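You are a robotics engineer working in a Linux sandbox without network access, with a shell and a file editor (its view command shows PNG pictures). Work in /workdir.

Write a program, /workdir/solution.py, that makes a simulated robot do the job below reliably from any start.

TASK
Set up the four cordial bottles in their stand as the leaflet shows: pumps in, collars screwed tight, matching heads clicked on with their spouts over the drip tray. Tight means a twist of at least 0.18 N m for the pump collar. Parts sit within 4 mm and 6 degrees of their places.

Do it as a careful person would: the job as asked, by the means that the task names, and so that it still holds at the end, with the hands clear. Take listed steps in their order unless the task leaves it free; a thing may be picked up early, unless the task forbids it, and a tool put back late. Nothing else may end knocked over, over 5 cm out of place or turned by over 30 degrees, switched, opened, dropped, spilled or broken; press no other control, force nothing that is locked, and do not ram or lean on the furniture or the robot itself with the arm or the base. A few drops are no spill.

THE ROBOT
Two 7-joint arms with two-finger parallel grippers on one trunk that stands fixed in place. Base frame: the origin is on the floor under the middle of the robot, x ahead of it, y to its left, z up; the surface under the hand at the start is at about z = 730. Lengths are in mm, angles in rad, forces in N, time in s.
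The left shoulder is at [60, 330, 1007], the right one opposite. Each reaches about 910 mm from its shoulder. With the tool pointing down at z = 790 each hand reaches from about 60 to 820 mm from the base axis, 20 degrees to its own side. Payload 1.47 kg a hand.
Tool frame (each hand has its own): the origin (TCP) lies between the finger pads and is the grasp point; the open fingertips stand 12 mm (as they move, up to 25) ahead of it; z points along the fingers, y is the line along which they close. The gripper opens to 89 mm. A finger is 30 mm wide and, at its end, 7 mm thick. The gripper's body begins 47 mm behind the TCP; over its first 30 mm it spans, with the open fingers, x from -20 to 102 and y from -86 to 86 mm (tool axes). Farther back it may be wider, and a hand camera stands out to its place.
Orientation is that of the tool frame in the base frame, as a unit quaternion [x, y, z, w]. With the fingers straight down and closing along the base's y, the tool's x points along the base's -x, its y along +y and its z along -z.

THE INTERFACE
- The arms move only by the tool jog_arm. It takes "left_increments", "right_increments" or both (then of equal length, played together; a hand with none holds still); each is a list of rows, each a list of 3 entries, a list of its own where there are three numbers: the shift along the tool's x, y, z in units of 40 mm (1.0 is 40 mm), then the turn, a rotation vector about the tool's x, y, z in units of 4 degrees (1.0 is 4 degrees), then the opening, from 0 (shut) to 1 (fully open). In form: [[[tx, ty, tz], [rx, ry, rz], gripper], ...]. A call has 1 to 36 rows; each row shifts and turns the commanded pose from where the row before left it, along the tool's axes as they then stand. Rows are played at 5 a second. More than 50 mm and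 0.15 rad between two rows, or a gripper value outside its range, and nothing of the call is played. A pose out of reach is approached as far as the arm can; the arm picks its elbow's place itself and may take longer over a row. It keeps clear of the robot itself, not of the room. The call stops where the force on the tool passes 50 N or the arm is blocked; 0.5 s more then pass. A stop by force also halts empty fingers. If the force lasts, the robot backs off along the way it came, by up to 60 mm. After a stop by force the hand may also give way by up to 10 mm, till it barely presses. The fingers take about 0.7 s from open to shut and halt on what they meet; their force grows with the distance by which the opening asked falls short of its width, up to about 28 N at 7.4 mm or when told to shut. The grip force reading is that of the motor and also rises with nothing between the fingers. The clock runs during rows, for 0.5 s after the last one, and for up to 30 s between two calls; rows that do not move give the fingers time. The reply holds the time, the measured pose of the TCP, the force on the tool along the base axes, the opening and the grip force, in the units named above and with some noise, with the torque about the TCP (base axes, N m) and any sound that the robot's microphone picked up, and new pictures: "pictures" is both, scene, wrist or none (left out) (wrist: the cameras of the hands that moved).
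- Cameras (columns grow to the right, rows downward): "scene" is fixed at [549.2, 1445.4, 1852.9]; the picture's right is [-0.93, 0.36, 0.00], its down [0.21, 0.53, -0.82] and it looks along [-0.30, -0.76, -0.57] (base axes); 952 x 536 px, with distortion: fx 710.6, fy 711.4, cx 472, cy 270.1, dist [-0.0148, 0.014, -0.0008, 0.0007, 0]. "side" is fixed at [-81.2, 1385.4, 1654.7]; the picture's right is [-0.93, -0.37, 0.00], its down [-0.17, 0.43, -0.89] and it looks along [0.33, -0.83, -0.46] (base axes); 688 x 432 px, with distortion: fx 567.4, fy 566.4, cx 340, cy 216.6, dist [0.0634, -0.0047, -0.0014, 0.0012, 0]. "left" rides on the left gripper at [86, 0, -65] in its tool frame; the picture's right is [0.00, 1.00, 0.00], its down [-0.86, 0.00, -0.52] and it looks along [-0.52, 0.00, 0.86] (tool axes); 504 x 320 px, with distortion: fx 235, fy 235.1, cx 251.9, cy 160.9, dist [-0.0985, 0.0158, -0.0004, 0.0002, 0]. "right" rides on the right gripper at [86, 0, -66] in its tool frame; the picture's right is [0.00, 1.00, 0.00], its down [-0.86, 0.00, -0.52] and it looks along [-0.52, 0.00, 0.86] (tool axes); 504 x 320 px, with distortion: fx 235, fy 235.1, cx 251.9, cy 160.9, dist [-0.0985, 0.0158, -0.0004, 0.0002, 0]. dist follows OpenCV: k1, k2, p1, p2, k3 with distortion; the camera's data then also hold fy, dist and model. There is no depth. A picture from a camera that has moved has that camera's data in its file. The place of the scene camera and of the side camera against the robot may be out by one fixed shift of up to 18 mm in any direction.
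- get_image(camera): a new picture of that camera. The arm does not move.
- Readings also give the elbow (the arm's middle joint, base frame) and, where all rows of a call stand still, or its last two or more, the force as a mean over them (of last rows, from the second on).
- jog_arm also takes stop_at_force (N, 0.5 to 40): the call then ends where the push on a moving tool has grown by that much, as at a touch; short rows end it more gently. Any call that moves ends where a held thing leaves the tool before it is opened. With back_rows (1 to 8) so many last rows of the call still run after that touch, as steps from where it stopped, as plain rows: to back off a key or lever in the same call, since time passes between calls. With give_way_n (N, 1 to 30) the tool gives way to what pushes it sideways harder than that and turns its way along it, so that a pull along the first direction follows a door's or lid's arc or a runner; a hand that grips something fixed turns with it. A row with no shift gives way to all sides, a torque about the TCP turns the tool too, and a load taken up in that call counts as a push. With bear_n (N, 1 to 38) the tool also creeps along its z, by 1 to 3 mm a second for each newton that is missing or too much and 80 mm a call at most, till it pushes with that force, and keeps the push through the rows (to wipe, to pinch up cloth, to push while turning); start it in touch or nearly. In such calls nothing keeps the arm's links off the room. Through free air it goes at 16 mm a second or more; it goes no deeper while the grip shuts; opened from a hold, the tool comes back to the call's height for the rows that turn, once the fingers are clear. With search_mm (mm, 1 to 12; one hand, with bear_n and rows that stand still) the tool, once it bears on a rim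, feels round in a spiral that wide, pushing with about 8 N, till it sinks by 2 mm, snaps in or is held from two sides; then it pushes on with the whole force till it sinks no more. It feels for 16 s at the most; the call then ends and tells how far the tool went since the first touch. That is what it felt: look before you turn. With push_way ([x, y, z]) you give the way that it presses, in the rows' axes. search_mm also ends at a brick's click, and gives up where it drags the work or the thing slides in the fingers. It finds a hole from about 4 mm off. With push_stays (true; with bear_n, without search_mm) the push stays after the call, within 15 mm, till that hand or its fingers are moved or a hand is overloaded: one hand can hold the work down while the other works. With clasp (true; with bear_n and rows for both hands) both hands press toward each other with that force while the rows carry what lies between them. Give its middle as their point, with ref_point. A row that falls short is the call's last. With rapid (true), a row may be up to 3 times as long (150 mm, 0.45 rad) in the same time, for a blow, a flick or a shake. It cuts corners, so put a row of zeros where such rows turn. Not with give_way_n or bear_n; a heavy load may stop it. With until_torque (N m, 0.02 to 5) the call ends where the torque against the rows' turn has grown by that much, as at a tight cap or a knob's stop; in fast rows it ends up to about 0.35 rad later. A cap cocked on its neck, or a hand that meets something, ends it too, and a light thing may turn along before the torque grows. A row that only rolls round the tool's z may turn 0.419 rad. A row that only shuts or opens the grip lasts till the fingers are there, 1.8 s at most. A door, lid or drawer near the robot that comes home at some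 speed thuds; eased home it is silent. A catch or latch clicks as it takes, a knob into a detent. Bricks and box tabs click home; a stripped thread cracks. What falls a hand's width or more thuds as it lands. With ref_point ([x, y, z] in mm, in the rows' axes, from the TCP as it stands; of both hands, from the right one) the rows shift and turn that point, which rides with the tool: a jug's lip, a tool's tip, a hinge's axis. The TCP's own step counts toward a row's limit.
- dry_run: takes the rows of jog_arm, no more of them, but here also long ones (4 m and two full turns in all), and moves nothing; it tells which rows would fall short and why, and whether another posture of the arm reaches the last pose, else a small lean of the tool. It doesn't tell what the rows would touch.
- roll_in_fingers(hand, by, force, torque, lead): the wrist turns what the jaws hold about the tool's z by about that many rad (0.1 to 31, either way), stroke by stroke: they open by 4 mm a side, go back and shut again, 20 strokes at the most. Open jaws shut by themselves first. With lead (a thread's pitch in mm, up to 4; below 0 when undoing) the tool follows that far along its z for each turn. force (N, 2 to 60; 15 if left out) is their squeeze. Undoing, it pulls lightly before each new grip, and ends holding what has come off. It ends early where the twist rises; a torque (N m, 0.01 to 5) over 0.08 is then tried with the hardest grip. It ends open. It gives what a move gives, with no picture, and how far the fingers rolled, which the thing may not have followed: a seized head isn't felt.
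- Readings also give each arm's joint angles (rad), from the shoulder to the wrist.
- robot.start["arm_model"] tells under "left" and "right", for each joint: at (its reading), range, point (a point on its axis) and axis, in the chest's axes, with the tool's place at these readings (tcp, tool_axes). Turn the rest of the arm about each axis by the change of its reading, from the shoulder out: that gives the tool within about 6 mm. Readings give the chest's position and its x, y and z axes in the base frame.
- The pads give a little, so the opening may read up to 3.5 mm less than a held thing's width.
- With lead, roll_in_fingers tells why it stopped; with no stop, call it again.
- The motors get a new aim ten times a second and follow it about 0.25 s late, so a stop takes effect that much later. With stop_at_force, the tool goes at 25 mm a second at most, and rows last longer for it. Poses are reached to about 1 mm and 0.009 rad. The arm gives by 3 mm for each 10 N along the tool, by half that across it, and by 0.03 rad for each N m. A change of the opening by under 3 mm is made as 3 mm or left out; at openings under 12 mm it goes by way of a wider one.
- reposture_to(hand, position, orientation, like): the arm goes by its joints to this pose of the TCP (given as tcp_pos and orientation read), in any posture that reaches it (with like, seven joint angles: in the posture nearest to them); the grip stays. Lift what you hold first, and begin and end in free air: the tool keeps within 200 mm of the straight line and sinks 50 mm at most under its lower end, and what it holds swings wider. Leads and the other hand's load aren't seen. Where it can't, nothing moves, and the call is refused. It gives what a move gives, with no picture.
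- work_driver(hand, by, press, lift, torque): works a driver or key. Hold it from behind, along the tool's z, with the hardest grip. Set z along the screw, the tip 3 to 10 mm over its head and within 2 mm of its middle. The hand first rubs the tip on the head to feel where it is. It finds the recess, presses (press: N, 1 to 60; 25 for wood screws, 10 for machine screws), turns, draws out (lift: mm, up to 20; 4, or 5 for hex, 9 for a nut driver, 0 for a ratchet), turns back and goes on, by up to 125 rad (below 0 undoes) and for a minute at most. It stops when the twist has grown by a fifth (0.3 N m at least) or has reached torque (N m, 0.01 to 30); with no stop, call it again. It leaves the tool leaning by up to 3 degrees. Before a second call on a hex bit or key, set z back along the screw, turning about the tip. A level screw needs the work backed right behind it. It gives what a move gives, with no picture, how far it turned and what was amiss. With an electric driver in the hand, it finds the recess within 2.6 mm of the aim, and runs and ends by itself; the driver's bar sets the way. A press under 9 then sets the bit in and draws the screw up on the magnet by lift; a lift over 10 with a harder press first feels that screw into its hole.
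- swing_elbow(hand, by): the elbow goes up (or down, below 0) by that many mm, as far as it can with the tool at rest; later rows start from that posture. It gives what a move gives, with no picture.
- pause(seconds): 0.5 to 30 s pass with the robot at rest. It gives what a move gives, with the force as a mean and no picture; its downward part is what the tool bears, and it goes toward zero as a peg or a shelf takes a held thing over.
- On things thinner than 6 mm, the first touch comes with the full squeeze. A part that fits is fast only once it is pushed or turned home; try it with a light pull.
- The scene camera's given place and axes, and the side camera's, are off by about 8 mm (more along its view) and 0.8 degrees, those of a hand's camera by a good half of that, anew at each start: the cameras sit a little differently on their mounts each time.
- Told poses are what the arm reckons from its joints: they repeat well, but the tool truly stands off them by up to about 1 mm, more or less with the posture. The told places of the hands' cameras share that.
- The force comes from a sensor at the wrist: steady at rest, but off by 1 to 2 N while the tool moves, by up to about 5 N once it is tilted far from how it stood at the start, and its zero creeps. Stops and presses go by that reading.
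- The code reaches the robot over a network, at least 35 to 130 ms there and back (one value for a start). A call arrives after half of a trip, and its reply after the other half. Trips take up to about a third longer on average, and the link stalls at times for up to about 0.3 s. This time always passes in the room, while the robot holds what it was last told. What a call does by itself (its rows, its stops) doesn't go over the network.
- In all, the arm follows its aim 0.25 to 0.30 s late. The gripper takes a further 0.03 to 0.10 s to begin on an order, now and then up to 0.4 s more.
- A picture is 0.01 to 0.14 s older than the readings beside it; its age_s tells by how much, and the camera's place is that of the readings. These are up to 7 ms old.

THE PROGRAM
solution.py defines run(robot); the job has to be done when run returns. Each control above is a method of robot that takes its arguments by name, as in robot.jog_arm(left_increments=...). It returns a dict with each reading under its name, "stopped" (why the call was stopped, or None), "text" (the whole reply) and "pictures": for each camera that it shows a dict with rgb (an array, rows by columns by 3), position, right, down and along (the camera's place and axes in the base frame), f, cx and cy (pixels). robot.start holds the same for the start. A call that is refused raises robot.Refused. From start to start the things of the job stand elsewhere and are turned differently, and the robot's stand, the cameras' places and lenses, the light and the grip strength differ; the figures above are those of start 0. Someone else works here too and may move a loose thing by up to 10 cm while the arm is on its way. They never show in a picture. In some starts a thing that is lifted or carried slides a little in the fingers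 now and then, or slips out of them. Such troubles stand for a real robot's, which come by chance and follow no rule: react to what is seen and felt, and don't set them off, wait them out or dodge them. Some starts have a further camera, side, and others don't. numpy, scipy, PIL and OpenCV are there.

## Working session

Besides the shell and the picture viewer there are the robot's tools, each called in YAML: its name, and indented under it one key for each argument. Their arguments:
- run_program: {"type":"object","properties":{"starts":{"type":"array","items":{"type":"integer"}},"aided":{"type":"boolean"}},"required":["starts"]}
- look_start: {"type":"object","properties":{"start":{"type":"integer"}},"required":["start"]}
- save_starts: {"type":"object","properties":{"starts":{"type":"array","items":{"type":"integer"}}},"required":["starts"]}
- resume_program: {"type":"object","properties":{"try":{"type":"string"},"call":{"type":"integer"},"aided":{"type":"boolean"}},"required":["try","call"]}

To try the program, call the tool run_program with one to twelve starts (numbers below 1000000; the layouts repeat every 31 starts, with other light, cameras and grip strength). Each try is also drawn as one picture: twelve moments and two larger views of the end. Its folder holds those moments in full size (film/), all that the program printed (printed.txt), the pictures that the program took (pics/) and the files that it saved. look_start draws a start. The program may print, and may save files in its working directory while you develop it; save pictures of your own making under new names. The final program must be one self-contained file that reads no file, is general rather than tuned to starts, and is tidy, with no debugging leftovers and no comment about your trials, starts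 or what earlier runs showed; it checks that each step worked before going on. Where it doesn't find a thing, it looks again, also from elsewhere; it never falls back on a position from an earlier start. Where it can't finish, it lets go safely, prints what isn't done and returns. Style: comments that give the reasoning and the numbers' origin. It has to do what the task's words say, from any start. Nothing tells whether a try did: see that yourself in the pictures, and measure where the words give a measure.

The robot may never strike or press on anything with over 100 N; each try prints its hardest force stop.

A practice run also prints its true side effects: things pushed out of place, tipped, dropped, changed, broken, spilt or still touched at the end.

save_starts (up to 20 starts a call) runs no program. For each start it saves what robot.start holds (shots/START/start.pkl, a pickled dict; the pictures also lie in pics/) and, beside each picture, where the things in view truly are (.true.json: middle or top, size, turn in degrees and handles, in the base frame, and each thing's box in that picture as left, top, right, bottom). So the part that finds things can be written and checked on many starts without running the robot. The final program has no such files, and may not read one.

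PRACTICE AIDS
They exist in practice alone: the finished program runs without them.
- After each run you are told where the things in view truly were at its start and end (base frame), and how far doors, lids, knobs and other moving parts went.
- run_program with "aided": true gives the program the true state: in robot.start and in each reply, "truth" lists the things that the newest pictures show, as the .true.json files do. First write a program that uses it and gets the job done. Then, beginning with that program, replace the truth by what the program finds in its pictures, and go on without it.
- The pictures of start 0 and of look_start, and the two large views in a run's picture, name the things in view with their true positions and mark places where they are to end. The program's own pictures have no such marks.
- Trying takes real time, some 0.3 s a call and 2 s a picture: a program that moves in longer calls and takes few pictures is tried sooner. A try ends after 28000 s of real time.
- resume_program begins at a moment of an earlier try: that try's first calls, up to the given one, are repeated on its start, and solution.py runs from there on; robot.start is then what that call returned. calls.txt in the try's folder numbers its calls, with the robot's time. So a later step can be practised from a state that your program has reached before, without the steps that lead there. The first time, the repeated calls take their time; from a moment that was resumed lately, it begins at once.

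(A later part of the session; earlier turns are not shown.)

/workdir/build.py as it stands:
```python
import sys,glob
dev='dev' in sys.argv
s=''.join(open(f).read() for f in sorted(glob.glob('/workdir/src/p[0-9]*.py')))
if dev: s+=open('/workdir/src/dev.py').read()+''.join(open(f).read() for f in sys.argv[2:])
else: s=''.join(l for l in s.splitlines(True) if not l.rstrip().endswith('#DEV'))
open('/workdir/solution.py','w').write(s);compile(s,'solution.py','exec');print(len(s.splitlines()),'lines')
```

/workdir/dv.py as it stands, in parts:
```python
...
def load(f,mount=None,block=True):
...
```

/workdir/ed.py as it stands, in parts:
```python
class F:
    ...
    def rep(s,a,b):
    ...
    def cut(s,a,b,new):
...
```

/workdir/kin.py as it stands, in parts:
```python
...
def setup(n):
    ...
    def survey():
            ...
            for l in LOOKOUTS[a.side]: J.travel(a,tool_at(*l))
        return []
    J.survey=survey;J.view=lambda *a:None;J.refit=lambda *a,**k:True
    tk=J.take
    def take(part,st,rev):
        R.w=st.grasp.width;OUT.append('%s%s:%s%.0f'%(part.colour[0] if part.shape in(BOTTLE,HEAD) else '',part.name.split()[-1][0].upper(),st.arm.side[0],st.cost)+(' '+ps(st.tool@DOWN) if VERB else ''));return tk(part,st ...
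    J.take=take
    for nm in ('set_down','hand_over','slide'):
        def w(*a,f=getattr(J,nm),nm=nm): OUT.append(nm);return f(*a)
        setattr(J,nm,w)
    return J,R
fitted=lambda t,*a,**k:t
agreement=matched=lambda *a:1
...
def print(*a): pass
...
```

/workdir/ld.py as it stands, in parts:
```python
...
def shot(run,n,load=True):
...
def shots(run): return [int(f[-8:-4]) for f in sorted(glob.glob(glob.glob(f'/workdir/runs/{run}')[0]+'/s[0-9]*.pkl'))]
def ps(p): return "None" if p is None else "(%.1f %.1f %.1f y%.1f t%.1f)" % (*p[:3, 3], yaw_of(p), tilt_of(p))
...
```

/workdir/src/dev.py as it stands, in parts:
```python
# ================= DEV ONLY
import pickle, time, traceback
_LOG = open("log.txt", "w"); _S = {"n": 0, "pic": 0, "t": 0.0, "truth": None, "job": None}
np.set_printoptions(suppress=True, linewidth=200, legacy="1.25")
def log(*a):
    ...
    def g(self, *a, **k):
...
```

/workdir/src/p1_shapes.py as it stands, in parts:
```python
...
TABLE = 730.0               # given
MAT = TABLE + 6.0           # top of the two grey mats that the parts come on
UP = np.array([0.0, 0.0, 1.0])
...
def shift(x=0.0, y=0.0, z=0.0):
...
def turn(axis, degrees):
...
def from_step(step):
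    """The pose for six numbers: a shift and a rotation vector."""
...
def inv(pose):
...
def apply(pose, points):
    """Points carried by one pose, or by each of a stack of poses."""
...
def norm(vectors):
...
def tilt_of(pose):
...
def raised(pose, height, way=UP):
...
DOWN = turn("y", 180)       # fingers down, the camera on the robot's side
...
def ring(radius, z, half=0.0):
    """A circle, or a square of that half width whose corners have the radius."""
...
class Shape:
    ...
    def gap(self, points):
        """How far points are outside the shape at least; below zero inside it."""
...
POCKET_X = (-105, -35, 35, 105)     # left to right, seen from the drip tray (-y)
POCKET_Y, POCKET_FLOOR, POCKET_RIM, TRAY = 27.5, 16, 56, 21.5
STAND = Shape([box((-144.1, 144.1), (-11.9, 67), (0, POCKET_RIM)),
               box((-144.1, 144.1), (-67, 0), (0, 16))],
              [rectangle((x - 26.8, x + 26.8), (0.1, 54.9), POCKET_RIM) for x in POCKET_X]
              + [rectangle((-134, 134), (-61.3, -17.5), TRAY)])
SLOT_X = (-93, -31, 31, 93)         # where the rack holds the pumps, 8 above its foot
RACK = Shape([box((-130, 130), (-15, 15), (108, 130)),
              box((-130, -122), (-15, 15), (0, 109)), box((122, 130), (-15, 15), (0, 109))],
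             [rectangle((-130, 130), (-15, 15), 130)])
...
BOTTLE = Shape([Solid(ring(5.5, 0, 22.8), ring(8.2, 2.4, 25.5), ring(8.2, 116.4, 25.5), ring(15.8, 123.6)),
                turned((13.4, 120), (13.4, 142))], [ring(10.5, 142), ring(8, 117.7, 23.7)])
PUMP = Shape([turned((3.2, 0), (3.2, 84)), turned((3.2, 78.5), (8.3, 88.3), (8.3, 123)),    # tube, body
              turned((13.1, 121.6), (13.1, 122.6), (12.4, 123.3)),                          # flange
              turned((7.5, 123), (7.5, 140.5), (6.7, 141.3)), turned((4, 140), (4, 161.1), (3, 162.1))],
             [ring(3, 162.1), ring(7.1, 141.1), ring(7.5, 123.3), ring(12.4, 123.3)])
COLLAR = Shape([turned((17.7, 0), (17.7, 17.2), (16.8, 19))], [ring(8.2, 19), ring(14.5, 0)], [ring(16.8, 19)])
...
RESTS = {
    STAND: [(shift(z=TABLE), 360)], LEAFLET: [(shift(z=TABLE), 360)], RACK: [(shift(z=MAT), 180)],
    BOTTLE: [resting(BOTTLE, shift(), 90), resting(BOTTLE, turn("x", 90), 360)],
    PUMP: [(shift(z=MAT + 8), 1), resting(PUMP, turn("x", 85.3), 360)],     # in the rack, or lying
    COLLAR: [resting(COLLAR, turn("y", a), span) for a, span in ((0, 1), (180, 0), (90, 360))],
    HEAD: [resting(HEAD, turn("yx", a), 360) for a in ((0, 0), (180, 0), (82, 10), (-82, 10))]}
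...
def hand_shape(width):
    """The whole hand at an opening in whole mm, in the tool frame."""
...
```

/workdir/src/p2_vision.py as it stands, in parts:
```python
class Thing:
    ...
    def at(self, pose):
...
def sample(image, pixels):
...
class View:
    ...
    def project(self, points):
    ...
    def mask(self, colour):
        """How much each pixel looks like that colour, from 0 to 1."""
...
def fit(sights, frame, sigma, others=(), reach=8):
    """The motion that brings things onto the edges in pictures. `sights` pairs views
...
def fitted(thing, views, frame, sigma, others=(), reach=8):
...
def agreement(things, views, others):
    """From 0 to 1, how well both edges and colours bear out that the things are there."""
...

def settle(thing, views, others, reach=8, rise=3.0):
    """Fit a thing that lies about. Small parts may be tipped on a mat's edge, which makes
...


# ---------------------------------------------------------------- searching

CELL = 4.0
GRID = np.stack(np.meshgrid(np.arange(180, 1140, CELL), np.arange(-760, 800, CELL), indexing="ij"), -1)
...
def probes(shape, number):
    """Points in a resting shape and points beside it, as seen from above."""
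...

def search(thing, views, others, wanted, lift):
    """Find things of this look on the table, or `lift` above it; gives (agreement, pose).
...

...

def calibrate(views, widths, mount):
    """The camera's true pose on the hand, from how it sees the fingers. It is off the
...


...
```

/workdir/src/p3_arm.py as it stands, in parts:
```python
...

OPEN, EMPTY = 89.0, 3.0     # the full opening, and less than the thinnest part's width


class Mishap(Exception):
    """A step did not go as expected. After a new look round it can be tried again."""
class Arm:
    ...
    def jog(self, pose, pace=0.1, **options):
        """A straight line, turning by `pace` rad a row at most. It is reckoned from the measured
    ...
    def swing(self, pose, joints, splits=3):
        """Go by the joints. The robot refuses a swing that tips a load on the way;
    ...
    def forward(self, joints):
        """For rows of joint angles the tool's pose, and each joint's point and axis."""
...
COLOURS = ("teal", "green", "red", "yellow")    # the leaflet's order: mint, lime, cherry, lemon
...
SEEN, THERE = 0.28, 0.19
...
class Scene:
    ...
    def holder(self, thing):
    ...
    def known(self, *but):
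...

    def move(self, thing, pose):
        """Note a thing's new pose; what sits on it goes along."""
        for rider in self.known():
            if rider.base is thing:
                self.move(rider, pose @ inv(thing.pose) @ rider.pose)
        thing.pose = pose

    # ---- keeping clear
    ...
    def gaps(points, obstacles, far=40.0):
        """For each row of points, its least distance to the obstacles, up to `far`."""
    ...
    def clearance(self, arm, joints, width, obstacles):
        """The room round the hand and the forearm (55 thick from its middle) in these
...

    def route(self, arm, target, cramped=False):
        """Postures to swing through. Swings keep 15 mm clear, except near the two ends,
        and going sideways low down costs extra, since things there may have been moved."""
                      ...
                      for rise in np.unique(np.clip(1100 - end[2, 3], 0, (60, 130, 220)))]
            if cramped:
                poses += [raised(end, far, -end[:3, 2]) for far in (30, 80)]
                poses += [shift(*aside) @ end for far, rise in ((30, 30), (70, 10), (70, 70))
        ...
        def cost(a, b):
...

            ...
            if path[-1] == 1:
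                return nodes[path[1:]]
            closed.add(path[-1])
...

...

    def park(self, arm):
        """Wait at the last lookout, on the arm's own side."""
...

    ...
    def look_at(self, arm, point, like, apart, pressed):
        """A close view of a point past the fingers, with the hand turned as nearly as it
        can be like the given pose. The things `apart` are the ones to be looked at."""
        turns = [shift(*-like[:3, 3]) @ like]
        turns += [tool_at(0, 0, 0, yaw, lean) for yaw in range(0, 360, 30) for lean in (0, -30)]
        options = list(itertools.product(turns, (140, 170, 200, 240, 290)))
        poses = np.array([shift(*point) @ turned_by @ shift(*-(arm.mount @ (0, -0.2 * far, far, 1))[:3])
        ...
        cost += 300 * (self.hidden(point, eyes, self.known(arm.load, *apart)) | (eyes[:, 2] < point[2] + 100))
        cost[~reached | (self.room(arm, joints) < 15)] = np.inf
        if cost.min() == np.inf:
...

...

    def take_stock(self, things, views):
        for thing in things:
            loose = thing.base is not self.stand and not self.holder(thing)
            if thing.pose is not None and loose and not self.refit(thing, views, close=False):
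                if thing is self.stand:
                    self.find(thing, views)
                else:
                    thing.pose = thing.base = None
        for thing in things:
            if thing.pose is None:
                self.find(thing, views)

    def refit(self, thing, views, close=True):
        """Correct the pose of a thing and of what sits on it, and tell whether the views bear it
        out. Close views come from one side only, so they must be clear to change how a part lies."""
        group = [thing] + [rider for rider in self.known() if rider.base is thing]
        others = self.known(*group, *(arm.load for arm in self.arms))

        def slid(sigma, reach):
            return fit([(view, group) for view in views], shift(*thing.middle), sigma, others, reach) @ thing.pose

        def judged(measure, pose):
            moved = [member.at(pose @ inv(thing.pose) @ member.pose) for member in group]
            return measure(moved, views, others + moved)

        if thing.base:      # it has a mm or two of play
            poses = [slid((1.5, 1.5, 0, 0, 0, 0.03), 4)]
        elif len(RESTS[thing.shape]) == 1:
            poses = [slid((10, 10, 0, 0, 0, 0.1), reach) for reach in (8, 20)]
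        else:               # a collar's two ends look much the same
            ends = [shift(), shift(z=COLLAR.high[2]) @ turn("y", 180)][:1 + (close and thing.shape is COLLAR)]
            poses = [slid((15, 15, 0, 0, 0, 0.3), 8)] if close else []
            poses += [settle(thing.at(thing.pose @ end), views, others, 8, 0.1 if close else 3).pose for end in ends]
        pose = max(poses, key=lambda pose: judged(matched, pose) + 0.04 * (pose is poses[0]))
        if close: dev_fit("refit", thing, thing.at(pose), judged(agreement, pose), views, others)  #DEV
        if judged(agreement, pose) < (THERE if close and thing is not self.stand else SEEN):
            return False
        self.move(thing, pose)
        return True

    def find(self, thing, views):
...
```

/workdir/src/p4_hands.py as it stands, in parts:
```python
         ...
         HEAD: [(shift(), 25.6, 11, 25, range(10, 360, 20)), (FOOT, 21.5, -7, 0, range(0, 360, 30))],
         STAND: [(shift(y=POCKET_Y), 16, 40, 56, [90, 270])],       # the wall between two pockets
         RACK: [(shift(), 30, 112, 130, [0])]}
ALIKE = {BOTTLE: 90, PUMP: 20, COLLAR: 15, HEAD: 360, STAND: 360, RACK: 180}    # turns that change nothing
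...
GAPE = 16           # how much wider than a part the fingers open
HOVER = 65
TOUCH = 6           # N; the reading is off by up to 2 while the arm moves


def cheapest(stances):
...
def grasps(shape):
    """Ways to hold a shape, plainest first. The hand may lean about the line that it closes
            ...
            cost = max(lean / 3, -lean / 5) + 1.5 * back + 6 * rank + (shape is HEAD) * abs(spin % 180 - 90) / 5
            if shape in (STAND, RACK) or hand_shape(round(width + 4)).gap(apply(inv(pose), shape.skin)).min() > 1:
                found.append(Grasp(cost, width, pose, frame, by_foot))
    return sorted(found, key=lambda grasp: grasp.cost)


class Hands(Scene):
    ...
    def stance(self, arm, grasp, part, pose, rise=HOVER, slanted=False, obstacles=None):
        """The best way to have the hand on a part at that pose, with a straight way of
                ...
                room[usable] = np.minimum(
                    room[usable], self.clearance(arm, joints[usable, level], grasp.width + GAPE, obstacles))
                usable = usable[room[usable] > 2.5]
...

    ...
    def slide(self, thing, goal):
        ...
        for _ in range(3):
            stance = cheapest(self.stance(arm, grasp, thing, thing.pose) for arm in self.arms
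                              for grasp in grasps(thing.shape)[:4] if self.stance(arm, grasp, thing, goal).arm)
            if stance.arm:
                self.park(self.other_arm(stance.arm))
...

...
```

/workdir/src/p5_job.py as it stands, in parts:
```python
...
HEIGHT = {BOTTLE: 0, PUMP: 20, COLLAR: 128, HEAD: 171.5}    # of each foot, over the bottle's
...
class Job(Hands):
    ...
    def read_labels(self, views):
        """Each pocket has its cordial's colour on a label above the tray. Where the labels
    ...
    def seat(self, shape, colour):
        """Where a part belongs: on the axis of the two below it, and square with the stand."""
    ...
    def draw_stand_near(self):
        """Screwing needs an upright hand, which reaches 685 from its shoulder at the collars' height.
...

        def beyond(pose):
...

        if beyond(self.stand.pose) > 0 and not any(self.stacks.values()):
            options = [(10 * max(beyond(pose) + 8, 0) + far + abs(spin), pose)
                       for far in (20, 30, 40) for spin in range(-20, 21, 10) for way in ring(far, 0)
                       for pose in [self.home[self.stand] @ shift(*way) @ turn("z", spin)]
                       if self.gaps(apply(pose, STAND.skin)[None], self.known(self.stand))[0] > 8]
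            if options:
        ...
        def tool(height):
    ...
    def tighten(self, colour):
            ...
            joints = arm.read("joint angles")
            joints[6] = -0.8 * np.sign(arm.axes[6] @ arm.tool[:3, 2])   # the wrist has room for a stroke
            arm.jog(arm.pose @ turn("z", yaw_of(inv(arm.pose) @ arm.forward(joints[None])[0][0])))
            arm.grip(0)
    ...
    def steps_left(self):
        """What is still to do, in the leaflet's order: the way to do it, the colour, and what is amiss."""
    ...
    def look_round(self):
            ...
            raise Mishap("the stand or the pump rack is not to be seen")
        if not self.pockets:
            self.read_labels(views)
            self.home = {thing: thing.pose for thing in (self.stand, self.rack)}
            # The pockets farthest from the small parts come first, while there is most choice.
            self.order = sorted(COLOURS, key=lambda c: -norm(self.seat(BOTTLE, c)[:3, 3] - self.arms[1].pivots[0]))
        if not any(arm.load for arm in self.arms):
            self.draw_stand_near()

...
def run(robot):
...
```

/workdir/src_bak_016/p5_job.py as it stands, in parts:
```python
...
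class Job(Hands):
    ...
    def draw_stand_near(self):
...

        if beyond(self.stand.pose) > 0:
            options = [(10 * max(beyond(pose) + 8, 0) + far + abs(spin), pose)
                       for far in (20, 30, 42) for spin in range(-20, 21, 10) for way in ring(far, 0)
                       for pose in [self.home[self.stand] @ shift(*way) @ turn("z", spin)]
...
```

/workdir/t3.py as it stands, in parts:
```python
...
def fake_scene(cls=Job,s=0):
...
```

```bash
cd /workdir && grep -A22 TIGHTEN runs/018_start63/log.txt | grep -F ']      .' | cut -c1-260 | head -48; python3 -c "
import pickle
s=pickle.load(open('shots/0/start.pkl','rb'));print(s['arm_model']['right']['range'])"
```

```text
[230 400s]      . r jog_  (673.0 -50.7 943.7 y-150.2 t0.3) w 51.6 F [ 0.6 -0.1 -0.9] T [0.   0.09 0.01] 
[231 401s]      . r repo  (671.6 -52.0 945.9 y-150.2 t0.3) w 51.6 F [ 0.3 -0.2 -0.9] T [0.02 0.04 0.01] 
[232 402s]      . r jog_  (671.5 -52.0 945.7 y-150.2 t0.3) w 51.6 F [ 0.5 -0.1 -0.9] T [0.01 0.08 0.  ] 
[233 403s]      . r jog_ {'stop_at_force': 6} (672.3 -52.1 934.3 y-150.7 t0.2) w 51.6 F [ 0.7  0.1 -0.7] T [-0.03  0.1   0.01] 
[234 404s]      . r jog_  (672.3 -52.1 933.9 y-150.7 t0.2) w 51.6 F [ 0.7  0.1 -0.7] T [-0.02  0.11  0.01] 
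[235 406s]      . r jog_ {'stop_at_force': 6} (672.7 -51.7 922.1 y-150.7 t0.2) w 51.6 F [ 0.7  0.1 -0.9] T [-0.03  0.11  0.01] 
[236 407s]      . r jog_ {'stop_at_force': 6} (672.0 -51.2 908.2 y-150.7 t0.2) w 51.6 F [ 0.4 -0.1 -0.9] T [0.01 0.07 0.01] 
[237 452s]      . r roll {'by': 11.766370614359172} (671.4 -50.7 902.1 y75.0 t0.8) w 53.6 F [ 0.6  0.2 -0.9] T [-0.04  0.09  0.01] fingers rolled: 11.764 | strokes: 5
[238 459s]      . r jog_  (671.6 -51.4 903.2 y-114.6 t0.5) w 50.5 F [ 0.8  0.4 -0.6] T [-0.07  0.12  0.01] 
[239 460s]      . r jog_  (671.6 -51.3 902.3 y-114.7 t0.7) w 35.7 F [ 0.5  0.3 -0.7] T [-0.09  0.1   0.01] 
[240 468s]      . r jog_  (671.5 -51.3 901.8 y-168.0 t0.7) w 35.7 F [ 0.9  0.4 -0.8] T [-0.07  0.11  0.01] stopped in row 25 (right hand): the torque grew by the amount asked; the commanded pose is now the measured one
[241 468s]      . r jog_  (671.9 -51.4 901.8 y-168.0 t0.7) w 35.7 F [ 0.5 -0.1  2.9] T [-0.09  0.2   0.03] 
[242 472s]      . r jog_  (672.0 -51.6 901.9 y-172.0 t0.7) w 35.7 F [ 0.6  0.3 -0.4] T [-0.07  0.15  0.05] stopped in row 9 (right hand): the torque grew by the amount asked; the commanded pose is now the measured one
[243 473s]      . r jog_  (672.0 -51.7 901.9 y-172.0 t0.7) w 51.6 F [ 0.8  0.4 -1.2] T [-0.07  0.13  0.01] 
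[244 474s]      . r jog_  (672.4 -51.8 937.5 y-172.0 t0.7) w 51.6 F [ 0.5  0.4 -1.2] T [-0.08  0.09  0.01] 
[245 475s]      . r jog_  (672.3 -51.9 938.4 y-172.0 t0.7) w 51.6 F [ 0.8  0.6 -1.1] T [-0.1   0.12  0.01] 
[268 517s]      . r jog_  (602.6 -33.4 946.3 y-150.3 t14.7) w 51.9 F [ 1.   0.1 -1. ] T [-0.02  0.12  0.02] 
[269 518s]      . r repo  (603.6 -32.5 946.0 y-150.5 t0.2) w 51.9 F [ 0.5  0.5 -0.8] T [-0.08  0.08  0.01] 
[270 519s]      . r jog_  (603.7 -32.4 946.1 y-150.5 t0.2) w 51.9 F [ 0.6  0.4 -1. ] T [-0.07  0.1   0.01] 
[271 521s]      . r jog_ {'stop_at_force': 6} (603.9 -31.9 933.6 y-150.3 t0.5) w 51.9 F [ 1.1  0.4 -1. ] T [-0.06  0.17  0.01] 
[272 522s]      . r jog_  (603.7 -32.0 933.3 y-150.3 t0.5) w 51.9 F [ 1.1  0.4 -1.1] T [-0.06  0.17  0.01] 
[273 524s]      . r jog_ {'stop_at_force': 6} (603.9 -32.5 921.8 y-149.9 t0.2) w 51.9 F [ 1.   0.2 -1. ] T [-0.04  0.15  0.02] 
[274 525s]      . r jog_ {'stop_at_force': 6} (604.3 -31.7 907.6 y-150.3 t0.4) w 51.9 F [ 0.8  0.6 -1.1] T [-0.11  0.13  0.02] 
[275 571s]      . r roll {'by': 11.766370614359172} (602.6 -33.0 903.4 y75.3 t0.6) w 53.6 F [ 1.2  0.3 -1.1] T [-0.07  0.18  0.01] fingers rolled: 11.764 | strokes: 5
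[276 578s]      . r jog_  (602.0 -32.3 903.2 y-110.5 t0.7) w 50.8 F [ 1.2  0.3 -1.3] T [-0.05  0.19  0.01] 
[277 579s]      . r jog_  (602.1 -32.4 903.2 y-110.6 t0.6) w 35.1 F [ 1.2  0.4 -1.2] T [-0.05  0.18  0.01] 
[278 585s]      . r jog_  (602.7 -32.6 903.0 y-161.8 t0.8) w 35.1 F [ 1.   0.2 -0.9] T [0.02 0.14 0.  ] stopped in row 24 (right hand): the torque grew by the amount asked; the commanded pose is now the measured one
[279 586s]      . r jog_  (603.1 -32.7 902.9 y-161.8 t0.7) w 35.1 F [ 0.5 -0.5  3. ] T [-0.01  0.28  0.02] 
[280 590s]      . r jog_  (603.6 -32.7 902.8 y-165.9 t0.9) w 34.8 F [ 1.6  0.1 -0.3] T [-0.1   0.19  0.06] stopped in row 9 (right hand): the torque grew by the amount asked; the commanded pose is now the measured one
[281 591s]      . r jog_  (603.6 -32.7 902.7 y-165.9 t0.9) w 51.3 F [ 1.4  0.5 -0.9] T [-0.08  0.21  0.01] 
[282 592s]      . r jog_  (603.8 -32.4 938.5 y-165.9 t0.9) w 51.3 F [ 1.4  0.4 -1.5] T [-0.07  0.2   0.01] 
[283 593s]      . r jog_  (604.0 -32.4 938.6 y-165.9 t0.9) w 51.3 F [ 1.3  0.4 -1.1] T [-0.07  0.19  0.  ] 
[307 639s]      . l jog_  (534.8 -13.7 946.3 y149.3 t15.5) w 51.9 F [ 0.  -0.5  0.4] T [0.05 0.01 0.01] 
[308 640s]      . l repo  (537.5 -14.7 945.7 y149.4 t0.3) w 51.9 F [ 0.  -0.1  0.3] T [ 0.01 -0.02  0.  ] 
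[309 641s]      . l jog_  (537.7 -14.6 945.8 y149.4 t0.2) w 51.9 F [ 0.  -0.3  0.5] T [ 0.03 -0.02  0.  ] 
[310 643s]      . l jog_ {'stop_at_force': 6} (537.1 -14.1 933.8 y148.9 t0.4) w 51.9 F [ 0.1 -0.4  0.5] T [ 0.05 -0.01  0.  ] 
[311 644s]      . l jog_  (537.0 -14.2 933.8 y148.9 t0.4) w 51.9 F [ 0.1 -0.3  0.5] T [ 0.03 -0.01  0.  ] 
[312 646s]      . l jog_ {'stop_at_force': 6} (537.0 -13.8 921.9 y149.4 t0.3) w 51.9 F [ 0.1 -0.2  0.5] T [0. 0. 0.] 
[313 647s]      . l jog_ {'stop_at_force': 6} (537.5 -14.3 908.1 y149.4 t0.2) w 51.9 F [-0.1 -0.4  0.2] T [ 0.03 -0.02  0.01] 
[314 691s]      . l roll {'by': 11.766370614359172} (536.2 -14.8 902.8 y14.5 t0.9) w 53.9 F [ 0.  -0.2  0.4] T [ 0.02 -0.01  0.02] fingers rolled: 11.764 | strokes: 5
[315 698s]      . l jog_  (535.2 -14.7 902.9 y179.4 t0.6) w 50.8 F [ 0.1 -0.3  0.4] T [0.04 0.   0.  ] 
[316 699s]      . l jog_  (535.3 -14.7 902.9 y179.3 t0.6) w 34.8 F [ 0.1 -0.3  0.5] T [0.04 0.01 0.  ] 
[317 707s]      . l jog_  (535.7 -14.5 902.6 y129.4 t0.6) w 34.8 F [-0.4 -0.4  0.3] T [-0.02  0.    0.  ] stopped in row 23 (left hand): the torque grew by the amount asked; the commanded pose is now the measured one
[318 708s]      . l jog_  (536.3 -14.8 902.4 y129.4 t0.6) w 34.8 F [-1.3  0.8  4.6] T [ 0.04  0.12 -0.02] 
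[319 712s]      . l jog_  (536.3 -15.1 902.5 y124.8 t0.5) w 34.8 F [0.  0.5 1. ] T [-0.03  0.02  0.06] stopped in row 10 (left hand): the torque grew by the amount asked; the commanded pose is now the measured one
[320 713s]      . l jog_  (536.3 -15.1 902.5 y124.8 t0.5) w 51.3 F [-0.1 -0.3  0.6] T [ 0.02 -0.02 -0.01] 
[321 714s]      . l jog_  (535.9 -15.1 938.1 y124.8 t0.4) w 51.3 F [-0.3  0.   0.1] T [ 0.   -0.03  0.01] 
[322 715s]      . l jog_  (536.2 -15.1 938.4 y124.8 t0.5) w 51.3 F [-0.3 -0.1  0.7] T [ 0.01 -0.04  0.  ] 
[[-3.05433, 3.05433], [-2.02458, 2.05949], [-3.05433, 3.05433], [-0.05236, 3.15905], [-3.05433, 3.05433], [-1.65806, 3.10669], [-3.05433, 3.05433]]
```

```bash
cd /workdir && cat > t18.py <<'EOF'
import pickle,glob,numpy as np,sys
# jumps of things in the truth between shots, for all dev runs
for d in sorted(glob.glob('runs/0*_start*')):
    prev=None
    for f in sorted(glob.glob(d+'/s[0-9]*.pkl')):
        try: D=pickle.load(open(f,'rb'))
        except Exception as e: break
        if not isinstance(D,dict) or not D.get('truth') or 'pose' not in D: continue
        s=[t for t in D['truth'] if t['name']=='bottle stand']
        if not s: continue
        c=np.array(s[0]['centre'])
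        if prev is not None and np.linalg.norm(c-prev[1])>45: print(d,prev[0],f[-8:-4],prev[1],c,prev[2].round(),D['pose'][:3,3].round(),D['side'])
        prev=(f[-8:-4],c,D['pose'][:3,3])
EOF
python3 t18.py; ls runs | wc -l; ls runs | tr '\n' ' '; df -h . | tail -1
```

```text
runs/018_start75 0236 0276 [481. 126. 758.] [383. 106. 758.] [505. 234. 933.] [ 401.  120. 1080.] left
57
003_start0 004_start19 005_start19 006_start19 007_start19 008_start19 009_start0 009_start10 009_start14 009_start3 009_start7 009_start9 010_start16 010_start17 010_start18 010_start21 010_start22 010_start24 010_start26 010_start28 010_start29 010_start30 010_start4 010_start6 011_start31 011_start34 011_start35 011_start38 011_start45 011_start49 011_start53 011_start57 012_start19 012_start2 013_start19 013_start2 013_start5 013_start9 014_start2 015_start2 016_start63 016_start69 016_start70 016_start72 016_start75 016_start76 016_start79 016_start84 017_start79 018_start63 018_start69 018_start70 018_start72 018_start75 018_start76 018_start79 018_start84 /dev/vda        252G  3.5G   78G   5% /
```

```bash
cd /workdir && cat > e1.py <<'EOF'
from ed import F
F('p2').cut('def search(thing, views, others, wanted, lift):','def calibrate(','''def search(thing, riders, views, others, wanted, lift):
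    """Likely poses for things of this look on the table, or `lift` above it. The pictures
    vote on a grid for the colour, and each way of resting is swept over the votes at all
    turns. Bottles that ride on the thing hide much of it, so their colours count too."""
    depths = [np.where(view.clear, view.depth(others), 0) for view in views]

    @functools.lru_cache(None)
    def votes(colour, z):
        points = np.float32(np.insert(GRID, 2, z, -1))
        total, count = 0, 0.5   # half a vote against, so that barely seen places lose
        for view, depth in zip(views, depths):
            pixels = view.project(points)
            seen = sample(depth, pixels) > norm(points - view.eye) - 6
            total, count = total + seen * sample(view.mask(colour), pixels), count + seen
        return (np.pad(np.float32(total / count), 75),
                np.pad(np.float32((total + 0.25) / count) ** 2, 75, constant_values=1))

    def mean_vote(points, layer, colour=thing.colour):
        return sum(votes(colour, int(z * CELL))[layer][75 + i:75 + i + len(GRID), 75 + j:75 + j + GRID.shape[1]]
                   for i, j, z in np.int32(np.round(points / CELL))) / len(points)

    for number, (rest, span) in enumerate(RESTS[thing.shape]):
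        inner, outer = probes(thing.shape, number)
        middle = inner[:, :2].mean(0)
        peaks = []
        for yaw in np.arange(0, span, np.degrees(2 * CELL / norm(inner[:, :2] - middle).max())):
            spin = turn("z", yaw) @ shift(*-middle, lift)
            score = mean_vote(apply(spin, inner), 0) - np.sqrt(mean_vote(apply(spin, outer), 1))
            for bottle in (rider for rider in riders if rider.shape is BOTTLE):
                points = apply(spin @ rest @ inv(thing.pose) @ bottle.pose, ring(20, 100)[::4])
                score += mean_vote(points, 0, bottle.colour) / 2
            for _ in range(wanted + 2):
                i, j = np.unravel_index(score.argmax(), score.shape)
                peaks.append((score[i, j], shift(*GRID[i, j]) @ spin))
                cv2.circle(score, (j, i), 6, -9, -1)
        tried = []
        for _, place in sorted(peaks, key=lambda peak: -peak[0]):
            points = apply(place, inner)
            if len(tried) < wanted + 3 and all(norm(points - p).mean() > 25 for p in tried):
                tried.append(points)
                yield place @ rest


''')
f=F('p3')
f.rep('''OPEN, EMPTY = 89.0, 3.0     # the full opening, and less than the thinnest part's width
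''','''OPEN, EMPTY = 89.0, 3.0     # the full opening, and less than the thinnest part's width
TOUCH = 6                   # N; the reading is off by up to 2 while the arm moves
''')
f.rep('''    def move(self, thing, pose):
        """Note a thing's new pose; what sits on it goes along."""
        for rider in self.known():
            if rider.base is thing:
                self.move(rider, pose @ inv(thing.pose) @ rider.pose)
        thing.pose = pose
''','''    def riders(self, thing):
        return [rider for rider in self.known() if rider.base is thing]

    def move(self, thing, pose):
        """Note a thing's new pose; what sits on it goes along."""
        for rider in self.riders(thing):
            rider.pose = pose @ inv(thing.pose) @ rider.pose
        thing.pose = pose
''')
f.rep('def route(self, arm, target, cramped=False):\n        """Postures to swing through.','def route(self, arm, target, cramped):\n        """Postures to swing through, if any.')
f.rep('return nodes[path[1:]]','return list(nodes[path[1:]])')
f.cut('''        if cramped:
            raise Mishap(f"the {arm.side} arm has no free way")''','    def park(','''        return []

    def travel(self, arm, target):
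        path = self.route(arm, target, False) or self.route(arm, target, True)
        if not path:
            arm.jog(raised(arm.pose, 30), stop_at_force=TOUCH)      # higher up it may find one next time
            raise Mishap(f"the {arm.side} arm has no free way")
        for pose, joints in zip([*arm.forward(np.array(path))[0][:-1], target], path):
            arm.swing(pose, joints)

''')
f.rep('''        """A close view of a point past the fingers, with the hand turned as nearly as it
        can be like the given pose. The things `apart` are the ones to be looked at."""''','''        """A view of a point of the things `apart`, with the hand turned as nearly as it can be like
        the given pose. The load stays above all that is in the stand, which may have been moved."""''')
f.rep('(140, 170, 200, 240, 290)))','range(140, 400, 30)))')
f.rep('''        cost[~reached | (self.room''','''        top = max(2 * thing.middle[2] - thing.lowest for thing in [self.stand] + self.riders(self.stand))
        cost += 300 * (apply(poses @ arm.hold, arm.load.shape.points)[..., 2].min(1) < top + 3)
        cost[~reached | (self.room''')
f.cut('    def take_stock(',None,'''    def take_stock(self, things, views):
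        for thing in things:
            loose = thing.base is not self.stand and not self.holder(thing)
            if thing.pose is not None and loose and not self.refit(thing, views, close=False):
                if len(RESTS[thing.shape]) > 1:
                    thing.pose = thing.base = None
                elif not self.find(thing, views) and thing is self.stand:
                    raise Mishap("the stand is not to be seen")
        for thing in things:
            if thing.pose is None:
                self.find(thing, views)

    def appraise(self, thing, start, views, close):
        """Fit a thing and what sits on it, from the pose `start` on; gives (agreement, pose).
        Close views come from one side only, so they must be clear to change how a part lies."""
        riders = self.riders(thing)
        others = self.known(thing, *riders, *(arm.load for arm in self.arms))

        def group(pose):
            return [thing.at(pose)] + [rider.at(pose @ inv(thing.pose) @ rider.pose) for rider in riders]

        def slid(sigma, reach):
            sights = [(view, group(start)) for view in views]
            return fit(sights, shift(*thing.at(start).middle), sigma, others, reach) @ start

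        def judged(measure, pose):
            moved = group(pose)
            return measure(moved, views, others + moved)

        if thing.base:      # it has a mm or two of play
            poses = [slid((1.5, 1.5, 0, 0, 0, 0.03), 4)]
        elif len(RESTS[thing.shape]) == 1:
            poses = [slid((10, 10, 0, 0, 0, 0.1), reach) for reach in (8, 20)]
        else:               # a collar's two ends look much the same
            ends = [shift(), shift(z=COLLAR.high[2]) @ turn("y", 180)][:1 + (close and thing.shape is COLLAR)]
            poses = [slid((15, 15, 0, 0, 0, 0.3), 8)] if close else []
            poses += [settle(thing.at(start @ end), views, others, 0.1 if close else 3).pose for end in ends]
        pose = max(poses, key=lambda pose: len(poses) > 1 and judged(matched, pose) + 0.04 * (pose is poses[0]))
        if close: dev_fit("refit", thing, thing.at(pose), judged(agreement, pose), views, others)  #DEV
        return judged(agreement, pose), pose

    def refit(self, thing, views, close=True):
        """Correct a thing's pose, if the views bear out that it is about there."""
        score, pose = self.appraise(thing, thing.pose, views, close)
        if there := score > (THERE if close and thing is not self.stand else SEEN):
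            self.move(thing, pose)
        return there

    def find(self, thing, views):
        """Search the rack, then the table and, for what may have fallen, the stand."""
        riders = self.riders(thing)
        others = self.known(thing, *riders)
        twins = [other for other in others if other.shape is thing.shape]

        def best(found):
            return max([(0, None)] + [
                (score, pose) for score, pose in found
                if all(norm(thing.at(pose).middle - twin.middle) > 22 for twin in twins)], key=lambda f: f[0])

        score = 0
        if thing.shape is PUMP and self.rack.pose is not None:
            slots = [thing.at(self.rack.pose @ shift(x, 0, 8)) for x in SLOT_X]
            score, pose = best((agreement(slot, views, others), slot.pose) for slot in slots)
            thing.base = self.rack if score > SEEN else None
        for lift in (0, TRAY - 3, POCKET_RIM - 3) if len(RESTS[thing.shape]) > 1 else (0,):
            if score <= SEEN:
                starts = search(thing, riders, views, others, 4 if thing.shape is COLLAR else 1, lift)
                score, pose = best(self.appraise(thing, start, views, False) for start in starts)
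                score -= 0.12 * (thing.shape is PUMP)       # a mat's edge can pass for a lying pump
        if score > SEEN:
            self.move(thing, pose)
        return score > SEEN
''')
F('p2').cut('def settle(','# ---------------------------------------------------------------- searching','''def settle(part, views, others, rise):
    """Fit a part that lies about. It may be tipped on a mat's edge, which makes 11 degrees
    or more; a fit within 6 degrees of a plain rest is levelled. Pictures tell height
    poorly, so it is only used to choose between the table and a mat."""
    part = fitted(part, views, shift(*part.middle), (15, 15, rise, 0.1, 0.1, 0.3), others)
    upward = max((rest[2, :3] for rest, _ in RESTS[part.shape]), key=lambda up: up @ part.pose[2, :3])
    level = Rotation.align_vectors([UP], [part.pose[:3, :3] @ upward])[0].as_rotvec()
    if norm(level) < np.radians(6):
        part.pose = from_step(np.r_[part.middle, level]) @ shift(*-part.middle) @ part.pose
    if part.lowest < MAT + 4:
        part.pose = raised(part.pose, (MAT if part.lowest > TABLE + 3 else TABLE) - part.lowest)
    return fitted(part, views, shift(*part.middle), (15, 15, 0, 0, 0, 0.3), others, 2)


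''')
f=F('p4')
f.rep('TOUCH = 6           # N; the reading is off by up to 2 while the arm moves\n','')
f.rep('''         STAND: [(shift(y=POCKET_Y), 16, 40, 56, [90, 270])],       # the wall between two pockets
''','''         STAND: [(shift(y=POCKET_Y), 16, 40, 56, [90, 270]),        # the wall between two pockets, or an end
                 *((shift(x, POCKET_Y), 79, 30, 56, [0, 180]) for x in (-130, 130))],
''')
f.rep('self.clearance(arm, joints[usable, level], grasp.width + GAPE, obstacles))','self.clearance(arm, joints[usable, level], min(grasp.width + GAPE, OPEN), obstacles))')
f.rep('for grasp in grasps(thing.shape)[:4] if self.stance(arm, grasp, thing, goal).arm)','for grasp in grasps(thing.shape)[:4] if self.stance(arm, grasp, thing, goal).arm)')
f=F('p5')
f.rep('''            joints[6] = -0.8 * np.sign(arm.axes[6] @ arm.tool[:3, 2])   # the wrist has room for a stroke
''','''            joints[6] = 0       # the wrist turns back to its middle
''')
f.rep('''        if not self.pockets:
            self.read_labels(views)
            self.home = {thing: thing.pose for thing in (self.stand, self.rack)}
''','''        for thing in (self.stand, self.rack):       # further off than it is ever drawn, someone has moved it
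            if thing not in self.home or norm((thing.pose - self.home[thing])[:2, 3]) > 48:
                self.home[thing] = thing.pose
        if not self.pockets:
            self.read_labels(views)
''')
F('dev').rep('import pickle, time, traceback\n','import pickle, time, traceback\nROUNDS = 6\n')
EOF
python3 e1.py && python3 build.py dev && cat t3.py && cat ed.py && cat dv.py | head -50
```

```text
1810 lines
# offline survey test
from ld import *
import types
M=pickle.load(open('mounts.pkl','rb'))
def fake_scene(cls=Job,s=0):
    st=pickle.load(open(f'shots/{s%31}/start.pkl','rb'));return cls(types.SimpleNamespace(start=st,Refused=ValueError))
if __name__=='__main__':
  for s in map(int,sys.argv[1:]):
    t0=time.time();vs,T=survey(s);J=fake_scene(s=s)
    for a,c in zip(J.arms,'LR'): a.mount=M[s,c]
    J.park=lambda a:0;J.tour=lambda a:[v for v in vs if v.name[0]==a.side[0].upper()]
    J.survey();row=''
    for t in J.things:
        tr=[x for x in T if x.shape is t.shape and x.colour==t.colour]
        if t.pose is None: row+=' MISSING '+t.name;continue
        row+=' %s%d'%(t.name.split()[-1][0],100*agreement(t,vs,J.known(t)))
        if tr:
            x=min(tr,key=lambda x:norm(t.middle-x.middle));e=t.middle-x.middle
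            if x.tilt or tilt_of(t.pose)>1: row+='/t%d:%d'%(tilt_of(t.pose),x.tilt)
            if norm(e)>2.2 and not x.tilt: row+='!%s'%e.round(0)
    print(s,'%.0fs'%(time.time()-t0),row,flush=True);pickle.dump([t.pose for t in J.things],open(f'v/known{s}.pkl','wb'))
class F:
    def __init__(s,n):
        import glob;s.f=glob.glob(f'/workdir/src/{n}*')[0];s.s=open(s.f).read()
    def rep(s,a,b):
        assert s.s.count(a)>=1,a
        s.s=s.s.replace(a,b);s.w();return s
    def cut(s,a,b,new):
        i=s.s.index(a);j=s.s.index(b,i+1) if b else len(s.s)
        s.s=s.s[:i]+new+s.s[j:];s.w();return s
    def w(s): open(s.f,'w').write(s.s)
# offline helpers
import os;os.environ["OMP_NUM_THREADS"]=os.environ["OPENBLAS_NUM_THREADS"]="1"
import pickle,glob,time,sys,os
for _f in sorted(glob.glob('/workdir/src/p[12]*.py')): exec(open(_f).read())
from mont import mont
def cam_pose(P):
    T=shift(*P['position']);u,_,v=np.linalg.svd(np.stack([P['right'],P['down'],P['along']],1));T[:3,:3]=u@v;return T
def tool_pose(P):
    T=shift(*P['tcp']);T[:3,:3]=P['R'];return T
NOM=np.eye(4);_a=np.radians(31.2);NOM[:3,:3]=np.array([[0,1,0],[-np.cos(_a),0,-np.sin(_a)],[-np.sin(_a),0,np.cos(_a)]]).T;NOM[:3,3]=86.2,0,-66.6
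def load(f,mount=None,block=True):
    P=pickle.load(open(f,'rb'));T=tool_pose(P)
    v=View(P,T@(NOM if mount is None else mount),[Thing('hand',hand_shape(round(P['w'])),None,T)] if block else [])
    v.P=P;v.tool=T;v.name=f.split('/')[-1][:-4];return v
def draw(v,things,k=3,crop=None,others=(),gamma=0.8,size=None):
    c0=np.zeros(2);sz=CANVAS
    if crop is not None:
        px=v.project(apply(crop.pose,crop.shape.points));lo,hi=px.min(0),px.max(0);s=max(hi-lo)*1.15+16
        c0=(lo+hi)/2-s/2;sz=np.array([s,s]);k=size/s
    M=np.array([[k,0,-k*c0[0]],[0,k,-k*c0[1]]])
    im=cv2.warpAffine(np.clip(v.rgb[:,:,::-1],0,1)**gamma,M,tuple(int(round(x*k)) for x in sz),flags=cv2.INTER_CUBIC)
    im=np.uint8(np.clip(im,0,1)*255)
    for t in things:
        p,n,o=outline(t,v,[x for x in list(things)+list(others) if x is not t])
        for q,oo in zip((v.project(p)-c0)*k,o): cv2.circle(im,tuple(np.int32(np.clip(q,-1e4,1e4)*16).tolist()),10,(255,0,255) if oo else (255,255,0),-1,cv2.LINE_AA,4)
    return im
COLS=['teal','green','red','yellow']
def true_things(T):
    out=[];n={}
    for t in T:
        i=n.get(t['name'],0);n[t['name']]=i+1
        sh,col={'bottle stand':(STAND,'brown'),'cordial bottle':(BOTTLE,COLS[i]),'pump':(PUMP,'white'),'pump collar':(COLLAR,'black'),'pump head':(HEAD,COLS[i])}.get(t['name'],(None,None))
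        if sh is None: continue
        x=Thing(t['name']+str(i),sh,col,shift(*t['centre'])@turn('z',t['yaw'])@shift(0,22.5*(sh is HEAD),-t['size'][2]/2));x.tilt=t['tilt']
        if not x.tilt: x.pose[2,3]=t['foot_top_z'][0]
        out.append(x)
    ps=np.array([x.pose[:3,3] for x in out if x.shape is PUMP])
    if len(ps)==4:
        d=ps[3]-ps[0];x=Thing('rack',RACK,'edge',shift(*ps.mean(0)[:2],MAT)@turn('z',np.degrees(np.arctan2(d[1],d[0]))));x.tilt=0;out.append(x)
    return out
SURV={int(d.split('start')[1]):d for d in glob.glob('/workdir/runs/009_*')+glob.glob('/workdir/runs/010_*')}
def survey(s,mounts=None):
    d=SURV[s];S=pickle.load(open(d+'/start.pkl','rb'));out=[]
    if mounts is None and os.path.exists('/workdir/mounts.pkl'): mounts=pickle.load(open('/workdir/mounts.pkl','rb'))
    for c in 'LR':
        vs=[load(f,mounts[s,c] if mounts else None) for f in sorted(glob.glob(d+f'/{c}?.pkl'))];g=white_balance(vs)
        for v in vs: v.gain=g
        out+=vs
    return out,true_things(S['truth'])
def maskpic(v):
```

```bash
cd /workdir && cat > e1.py <<'EOF'
from ed import F
f=F('p4')
f.rep('''            stance = cheapest(self.stance(arm, grasp, thing, thing.pose) for arm in self.arms
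                              for grasp in grasps(thing.shape)[:4] if self.stance(arm, grasp, thing, goal).arm)
''','''            around = self.known(thing, *self.riders(thing))
            stances = (self.stance(arm, grasp, thing, thing.pose) for grasp in grasps(thing.shape)
                       for arm in self.arms if self.stance(arm, grasp, thing, goal, obstacles=around).arm)
            stance = cheapest(itertools.islice((stance for stance in stances if stance.arm), 4))
''')
f.rep('''            if shape in (STAND, RACK) or hand_shape(round(width + 4)).gap(apply(inv(pose), shape.skin)).min() > 1:
''','''            in_pockets = shape is STAND and rank == 0       # which its model leaves out
            if in_pockets or hand_shape(round(width + 4)).gap(apply(inv(pose), shape.skin)).min() > 1:
''')
f=F('p5')
f.rep('''        if beyond(self.stand.pose) > 0 and not any(self.stacks.values()):
''','''        if beyond(self.stand.pose) > 0:
            around = self.known(self.stand, *self.riders(self.stand))
''')
f.rep('''if self.gaps(apply(pose, STAND.skin)[None], self.known(self.stand))[0] > 8]''','''if self.gaps(apply(pose, STAND.skin)[None], around)[0] > 8]''')
f.rep('''        if not any(arm.load for arm in self.arms):
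            self.draw_stand_near()''','''        if any(self.steps_left()) and not any(arm.load for arm in self.arms):
            self.draw_stand_near()''')
EOF
python3 e1.py && python3 build.py dev && cat > t19.py <<'EOF'
# replay a survey of a dev run: t19.py run first last
from ld import *
from t3 import fake_scene
def replay(run,a,b):
    ns=[n for n in shots(run) if a<=n<=b];vs=[shot(run,n) for n in ns]
    J=fake_scene(s=int(run.split('start')[1]))
    for t,p in zip(J.things,vs[0].D['things']): t.pose=p
    J.pockets=dict(zip(COLOURS,POCKET_X))
    for t in sorted(J.known(J.stand,J.rack,J.leaflet),key=lambda t:HEIGHT[t.shape]):
        for c in COLOURS:
            if norm((t.pose-J.seat(t.shape,c))[:3,3])<10: t.base=J.stand;J.stacks[c].append(t)
        if t.shape is PUMP and not t.base and tilt_of(t.pose)<5: t.base=J.rack
    return J,vs
if __name__=='__main__':
    J,vs=replay(sys.argv[1],int(sys.argv[2]),int(sys.argv[3]))
    t0=time.time();print(J.appraise(J.stand,J.stand.pose,vs,False)[0])
    r=J.riders(J.stand)
    for s in search(J.stand,r,vs,J.known(J.stand,*r),1,0):
        sc,p=J.appraise(J.stand,s,vs,False);print(ps(s),'->',ps(p),'%.2f'%sc,time.time()-t0)
    J.take_stock(J.things,vs);print(time.time()-t0)
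    for t in J.things: print(t.name,ps(t.pose),t.base and t.base.name)
EOF
python3 t19.py 018_start75 276 300; python3 -c "
from ld import *
for sh in (STAND,RACK): print(len(grasps(sh)),[(round(g.cost),g.width,round(tilt_of(g.pose@DOWN))) for g in grasps(sh)][:40])"
```

```text
1814 lines
0.08707350868266485
(385.0 107.8 730.0 y-53.1 t0.0) -> (383.7 106.3 730.0 y-55.9 t0.0) 0.52 7.90995192527771
(385.2 116.3 730.0 y-70.3 t0.0) -> (383.7 106.4 730.0 y-55.9 t0.0) 0.52 10.907780885696411
(385.9 97.8 730.0 y-35.9 t0.0) -> (383.6 106.3 730.0 y-55.9 t0.0) 0.52 13.887939691543579
(397.0 83.8 730.0 y-53.1 t0.0) -> (383.7 106.3 730.0 y-55.9 t0.0) 0.52 16.838377475738525
35.58677649497986
stand (383.6 106.3 730.0 y-55.9 t0.0) None
pump rack (601.3 -186.0 736.0 y91.6 t0.0) None
leaflet (687.1 210.0 730.0 y-88.9 t0.0) None
teal bottle (347.5 208.7 746.0 y-56.5 t0.0) stand
green bottle (386.8 150.7 746.0 y-57.1 t0.0) stand
red bottle (426.0 92.8 746.0 y-56.9 t0.0) stand
yellow bottle (465.3 34.8 746.0 y-55.8 t0.0) stand
pump (345.3 209.1 766.0 y-155.8 t0.0) stand
pump (467.2 34.7 766.0 y-115.5 t0.0) stand
pump (388.2 151.6 766.0 y-95.8 t0.0) stand
pump (425.6 93.6 766.0 y-55.9 t0.0) stand
teal head (496.8 -223.8 736.0 y-158.7 t0.0) None
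green head (373.4 -323.6 736.0 y-88.0 t0.0) None
red head (382.1 -97.5 736.0 y81.6 t0.0) None
yellow head (333.3 -28.9 730.0 y165.9 t0.0) None
collar (553.4 -298.1 736.0 y-0.0 t0.0) None
collar (351.8 -234.2 736.0 y-0.0 t0.0) None
collar (347.1 207.9 880.0 y-55.9 t0.0) stand
collar (655.0 -152.4 732.0 y-0.1 t6.5) None
144 [(0, 16, 0), (0, 16, 0), (3, 16, 15), (3, 16, 15), (4, 16, 0), (4, 16, 0), (5, 16, 15), (5, 16, 15), (6, 16, 30), (6, 16, 30), (6, 79, 0), (6, 79, 0), (8, 16, 15), (8, 16, 15), (9, 16, 0), (9, 16, 45), (9, 16, 0), (9, 16, 45), (9, 79, 15), (9, 79, 15), (10, 16, 15), (10, 16, 15), (10, 16, 30), (10, 16, 30), (10, 16, 30), (10, 16, 30), (10, 79, 0), (10, 79, 0), (11, 79, 15), (11, 79, 15), (12, 16, 15), (12, 16, 60), (12, 16, 15), (12, 16, 60), (12, 79, 30), (12, 79, 30), (12, 79, 0), (12, 79, 0), (14, 16, 45), (14, 16, 45)]
21 [(0, 30, 0), (3, 30, 15), (4, 30, 0), (5, 30, 15), (6, 30, 30), (8, 30, 15), (9, 30, 0), (9, 30, 45), (10, 30, 15), (10, 30, 30), (10, 30, 30), (12, 30, 15), (12, 30, 60), (14, 30, 45), (14, 30, 15), (14, 30, 30), (15, 30, 30), (16, 30, 60), (18, 30, 45), (19, 30, 30), (21, 30, 60)]
```

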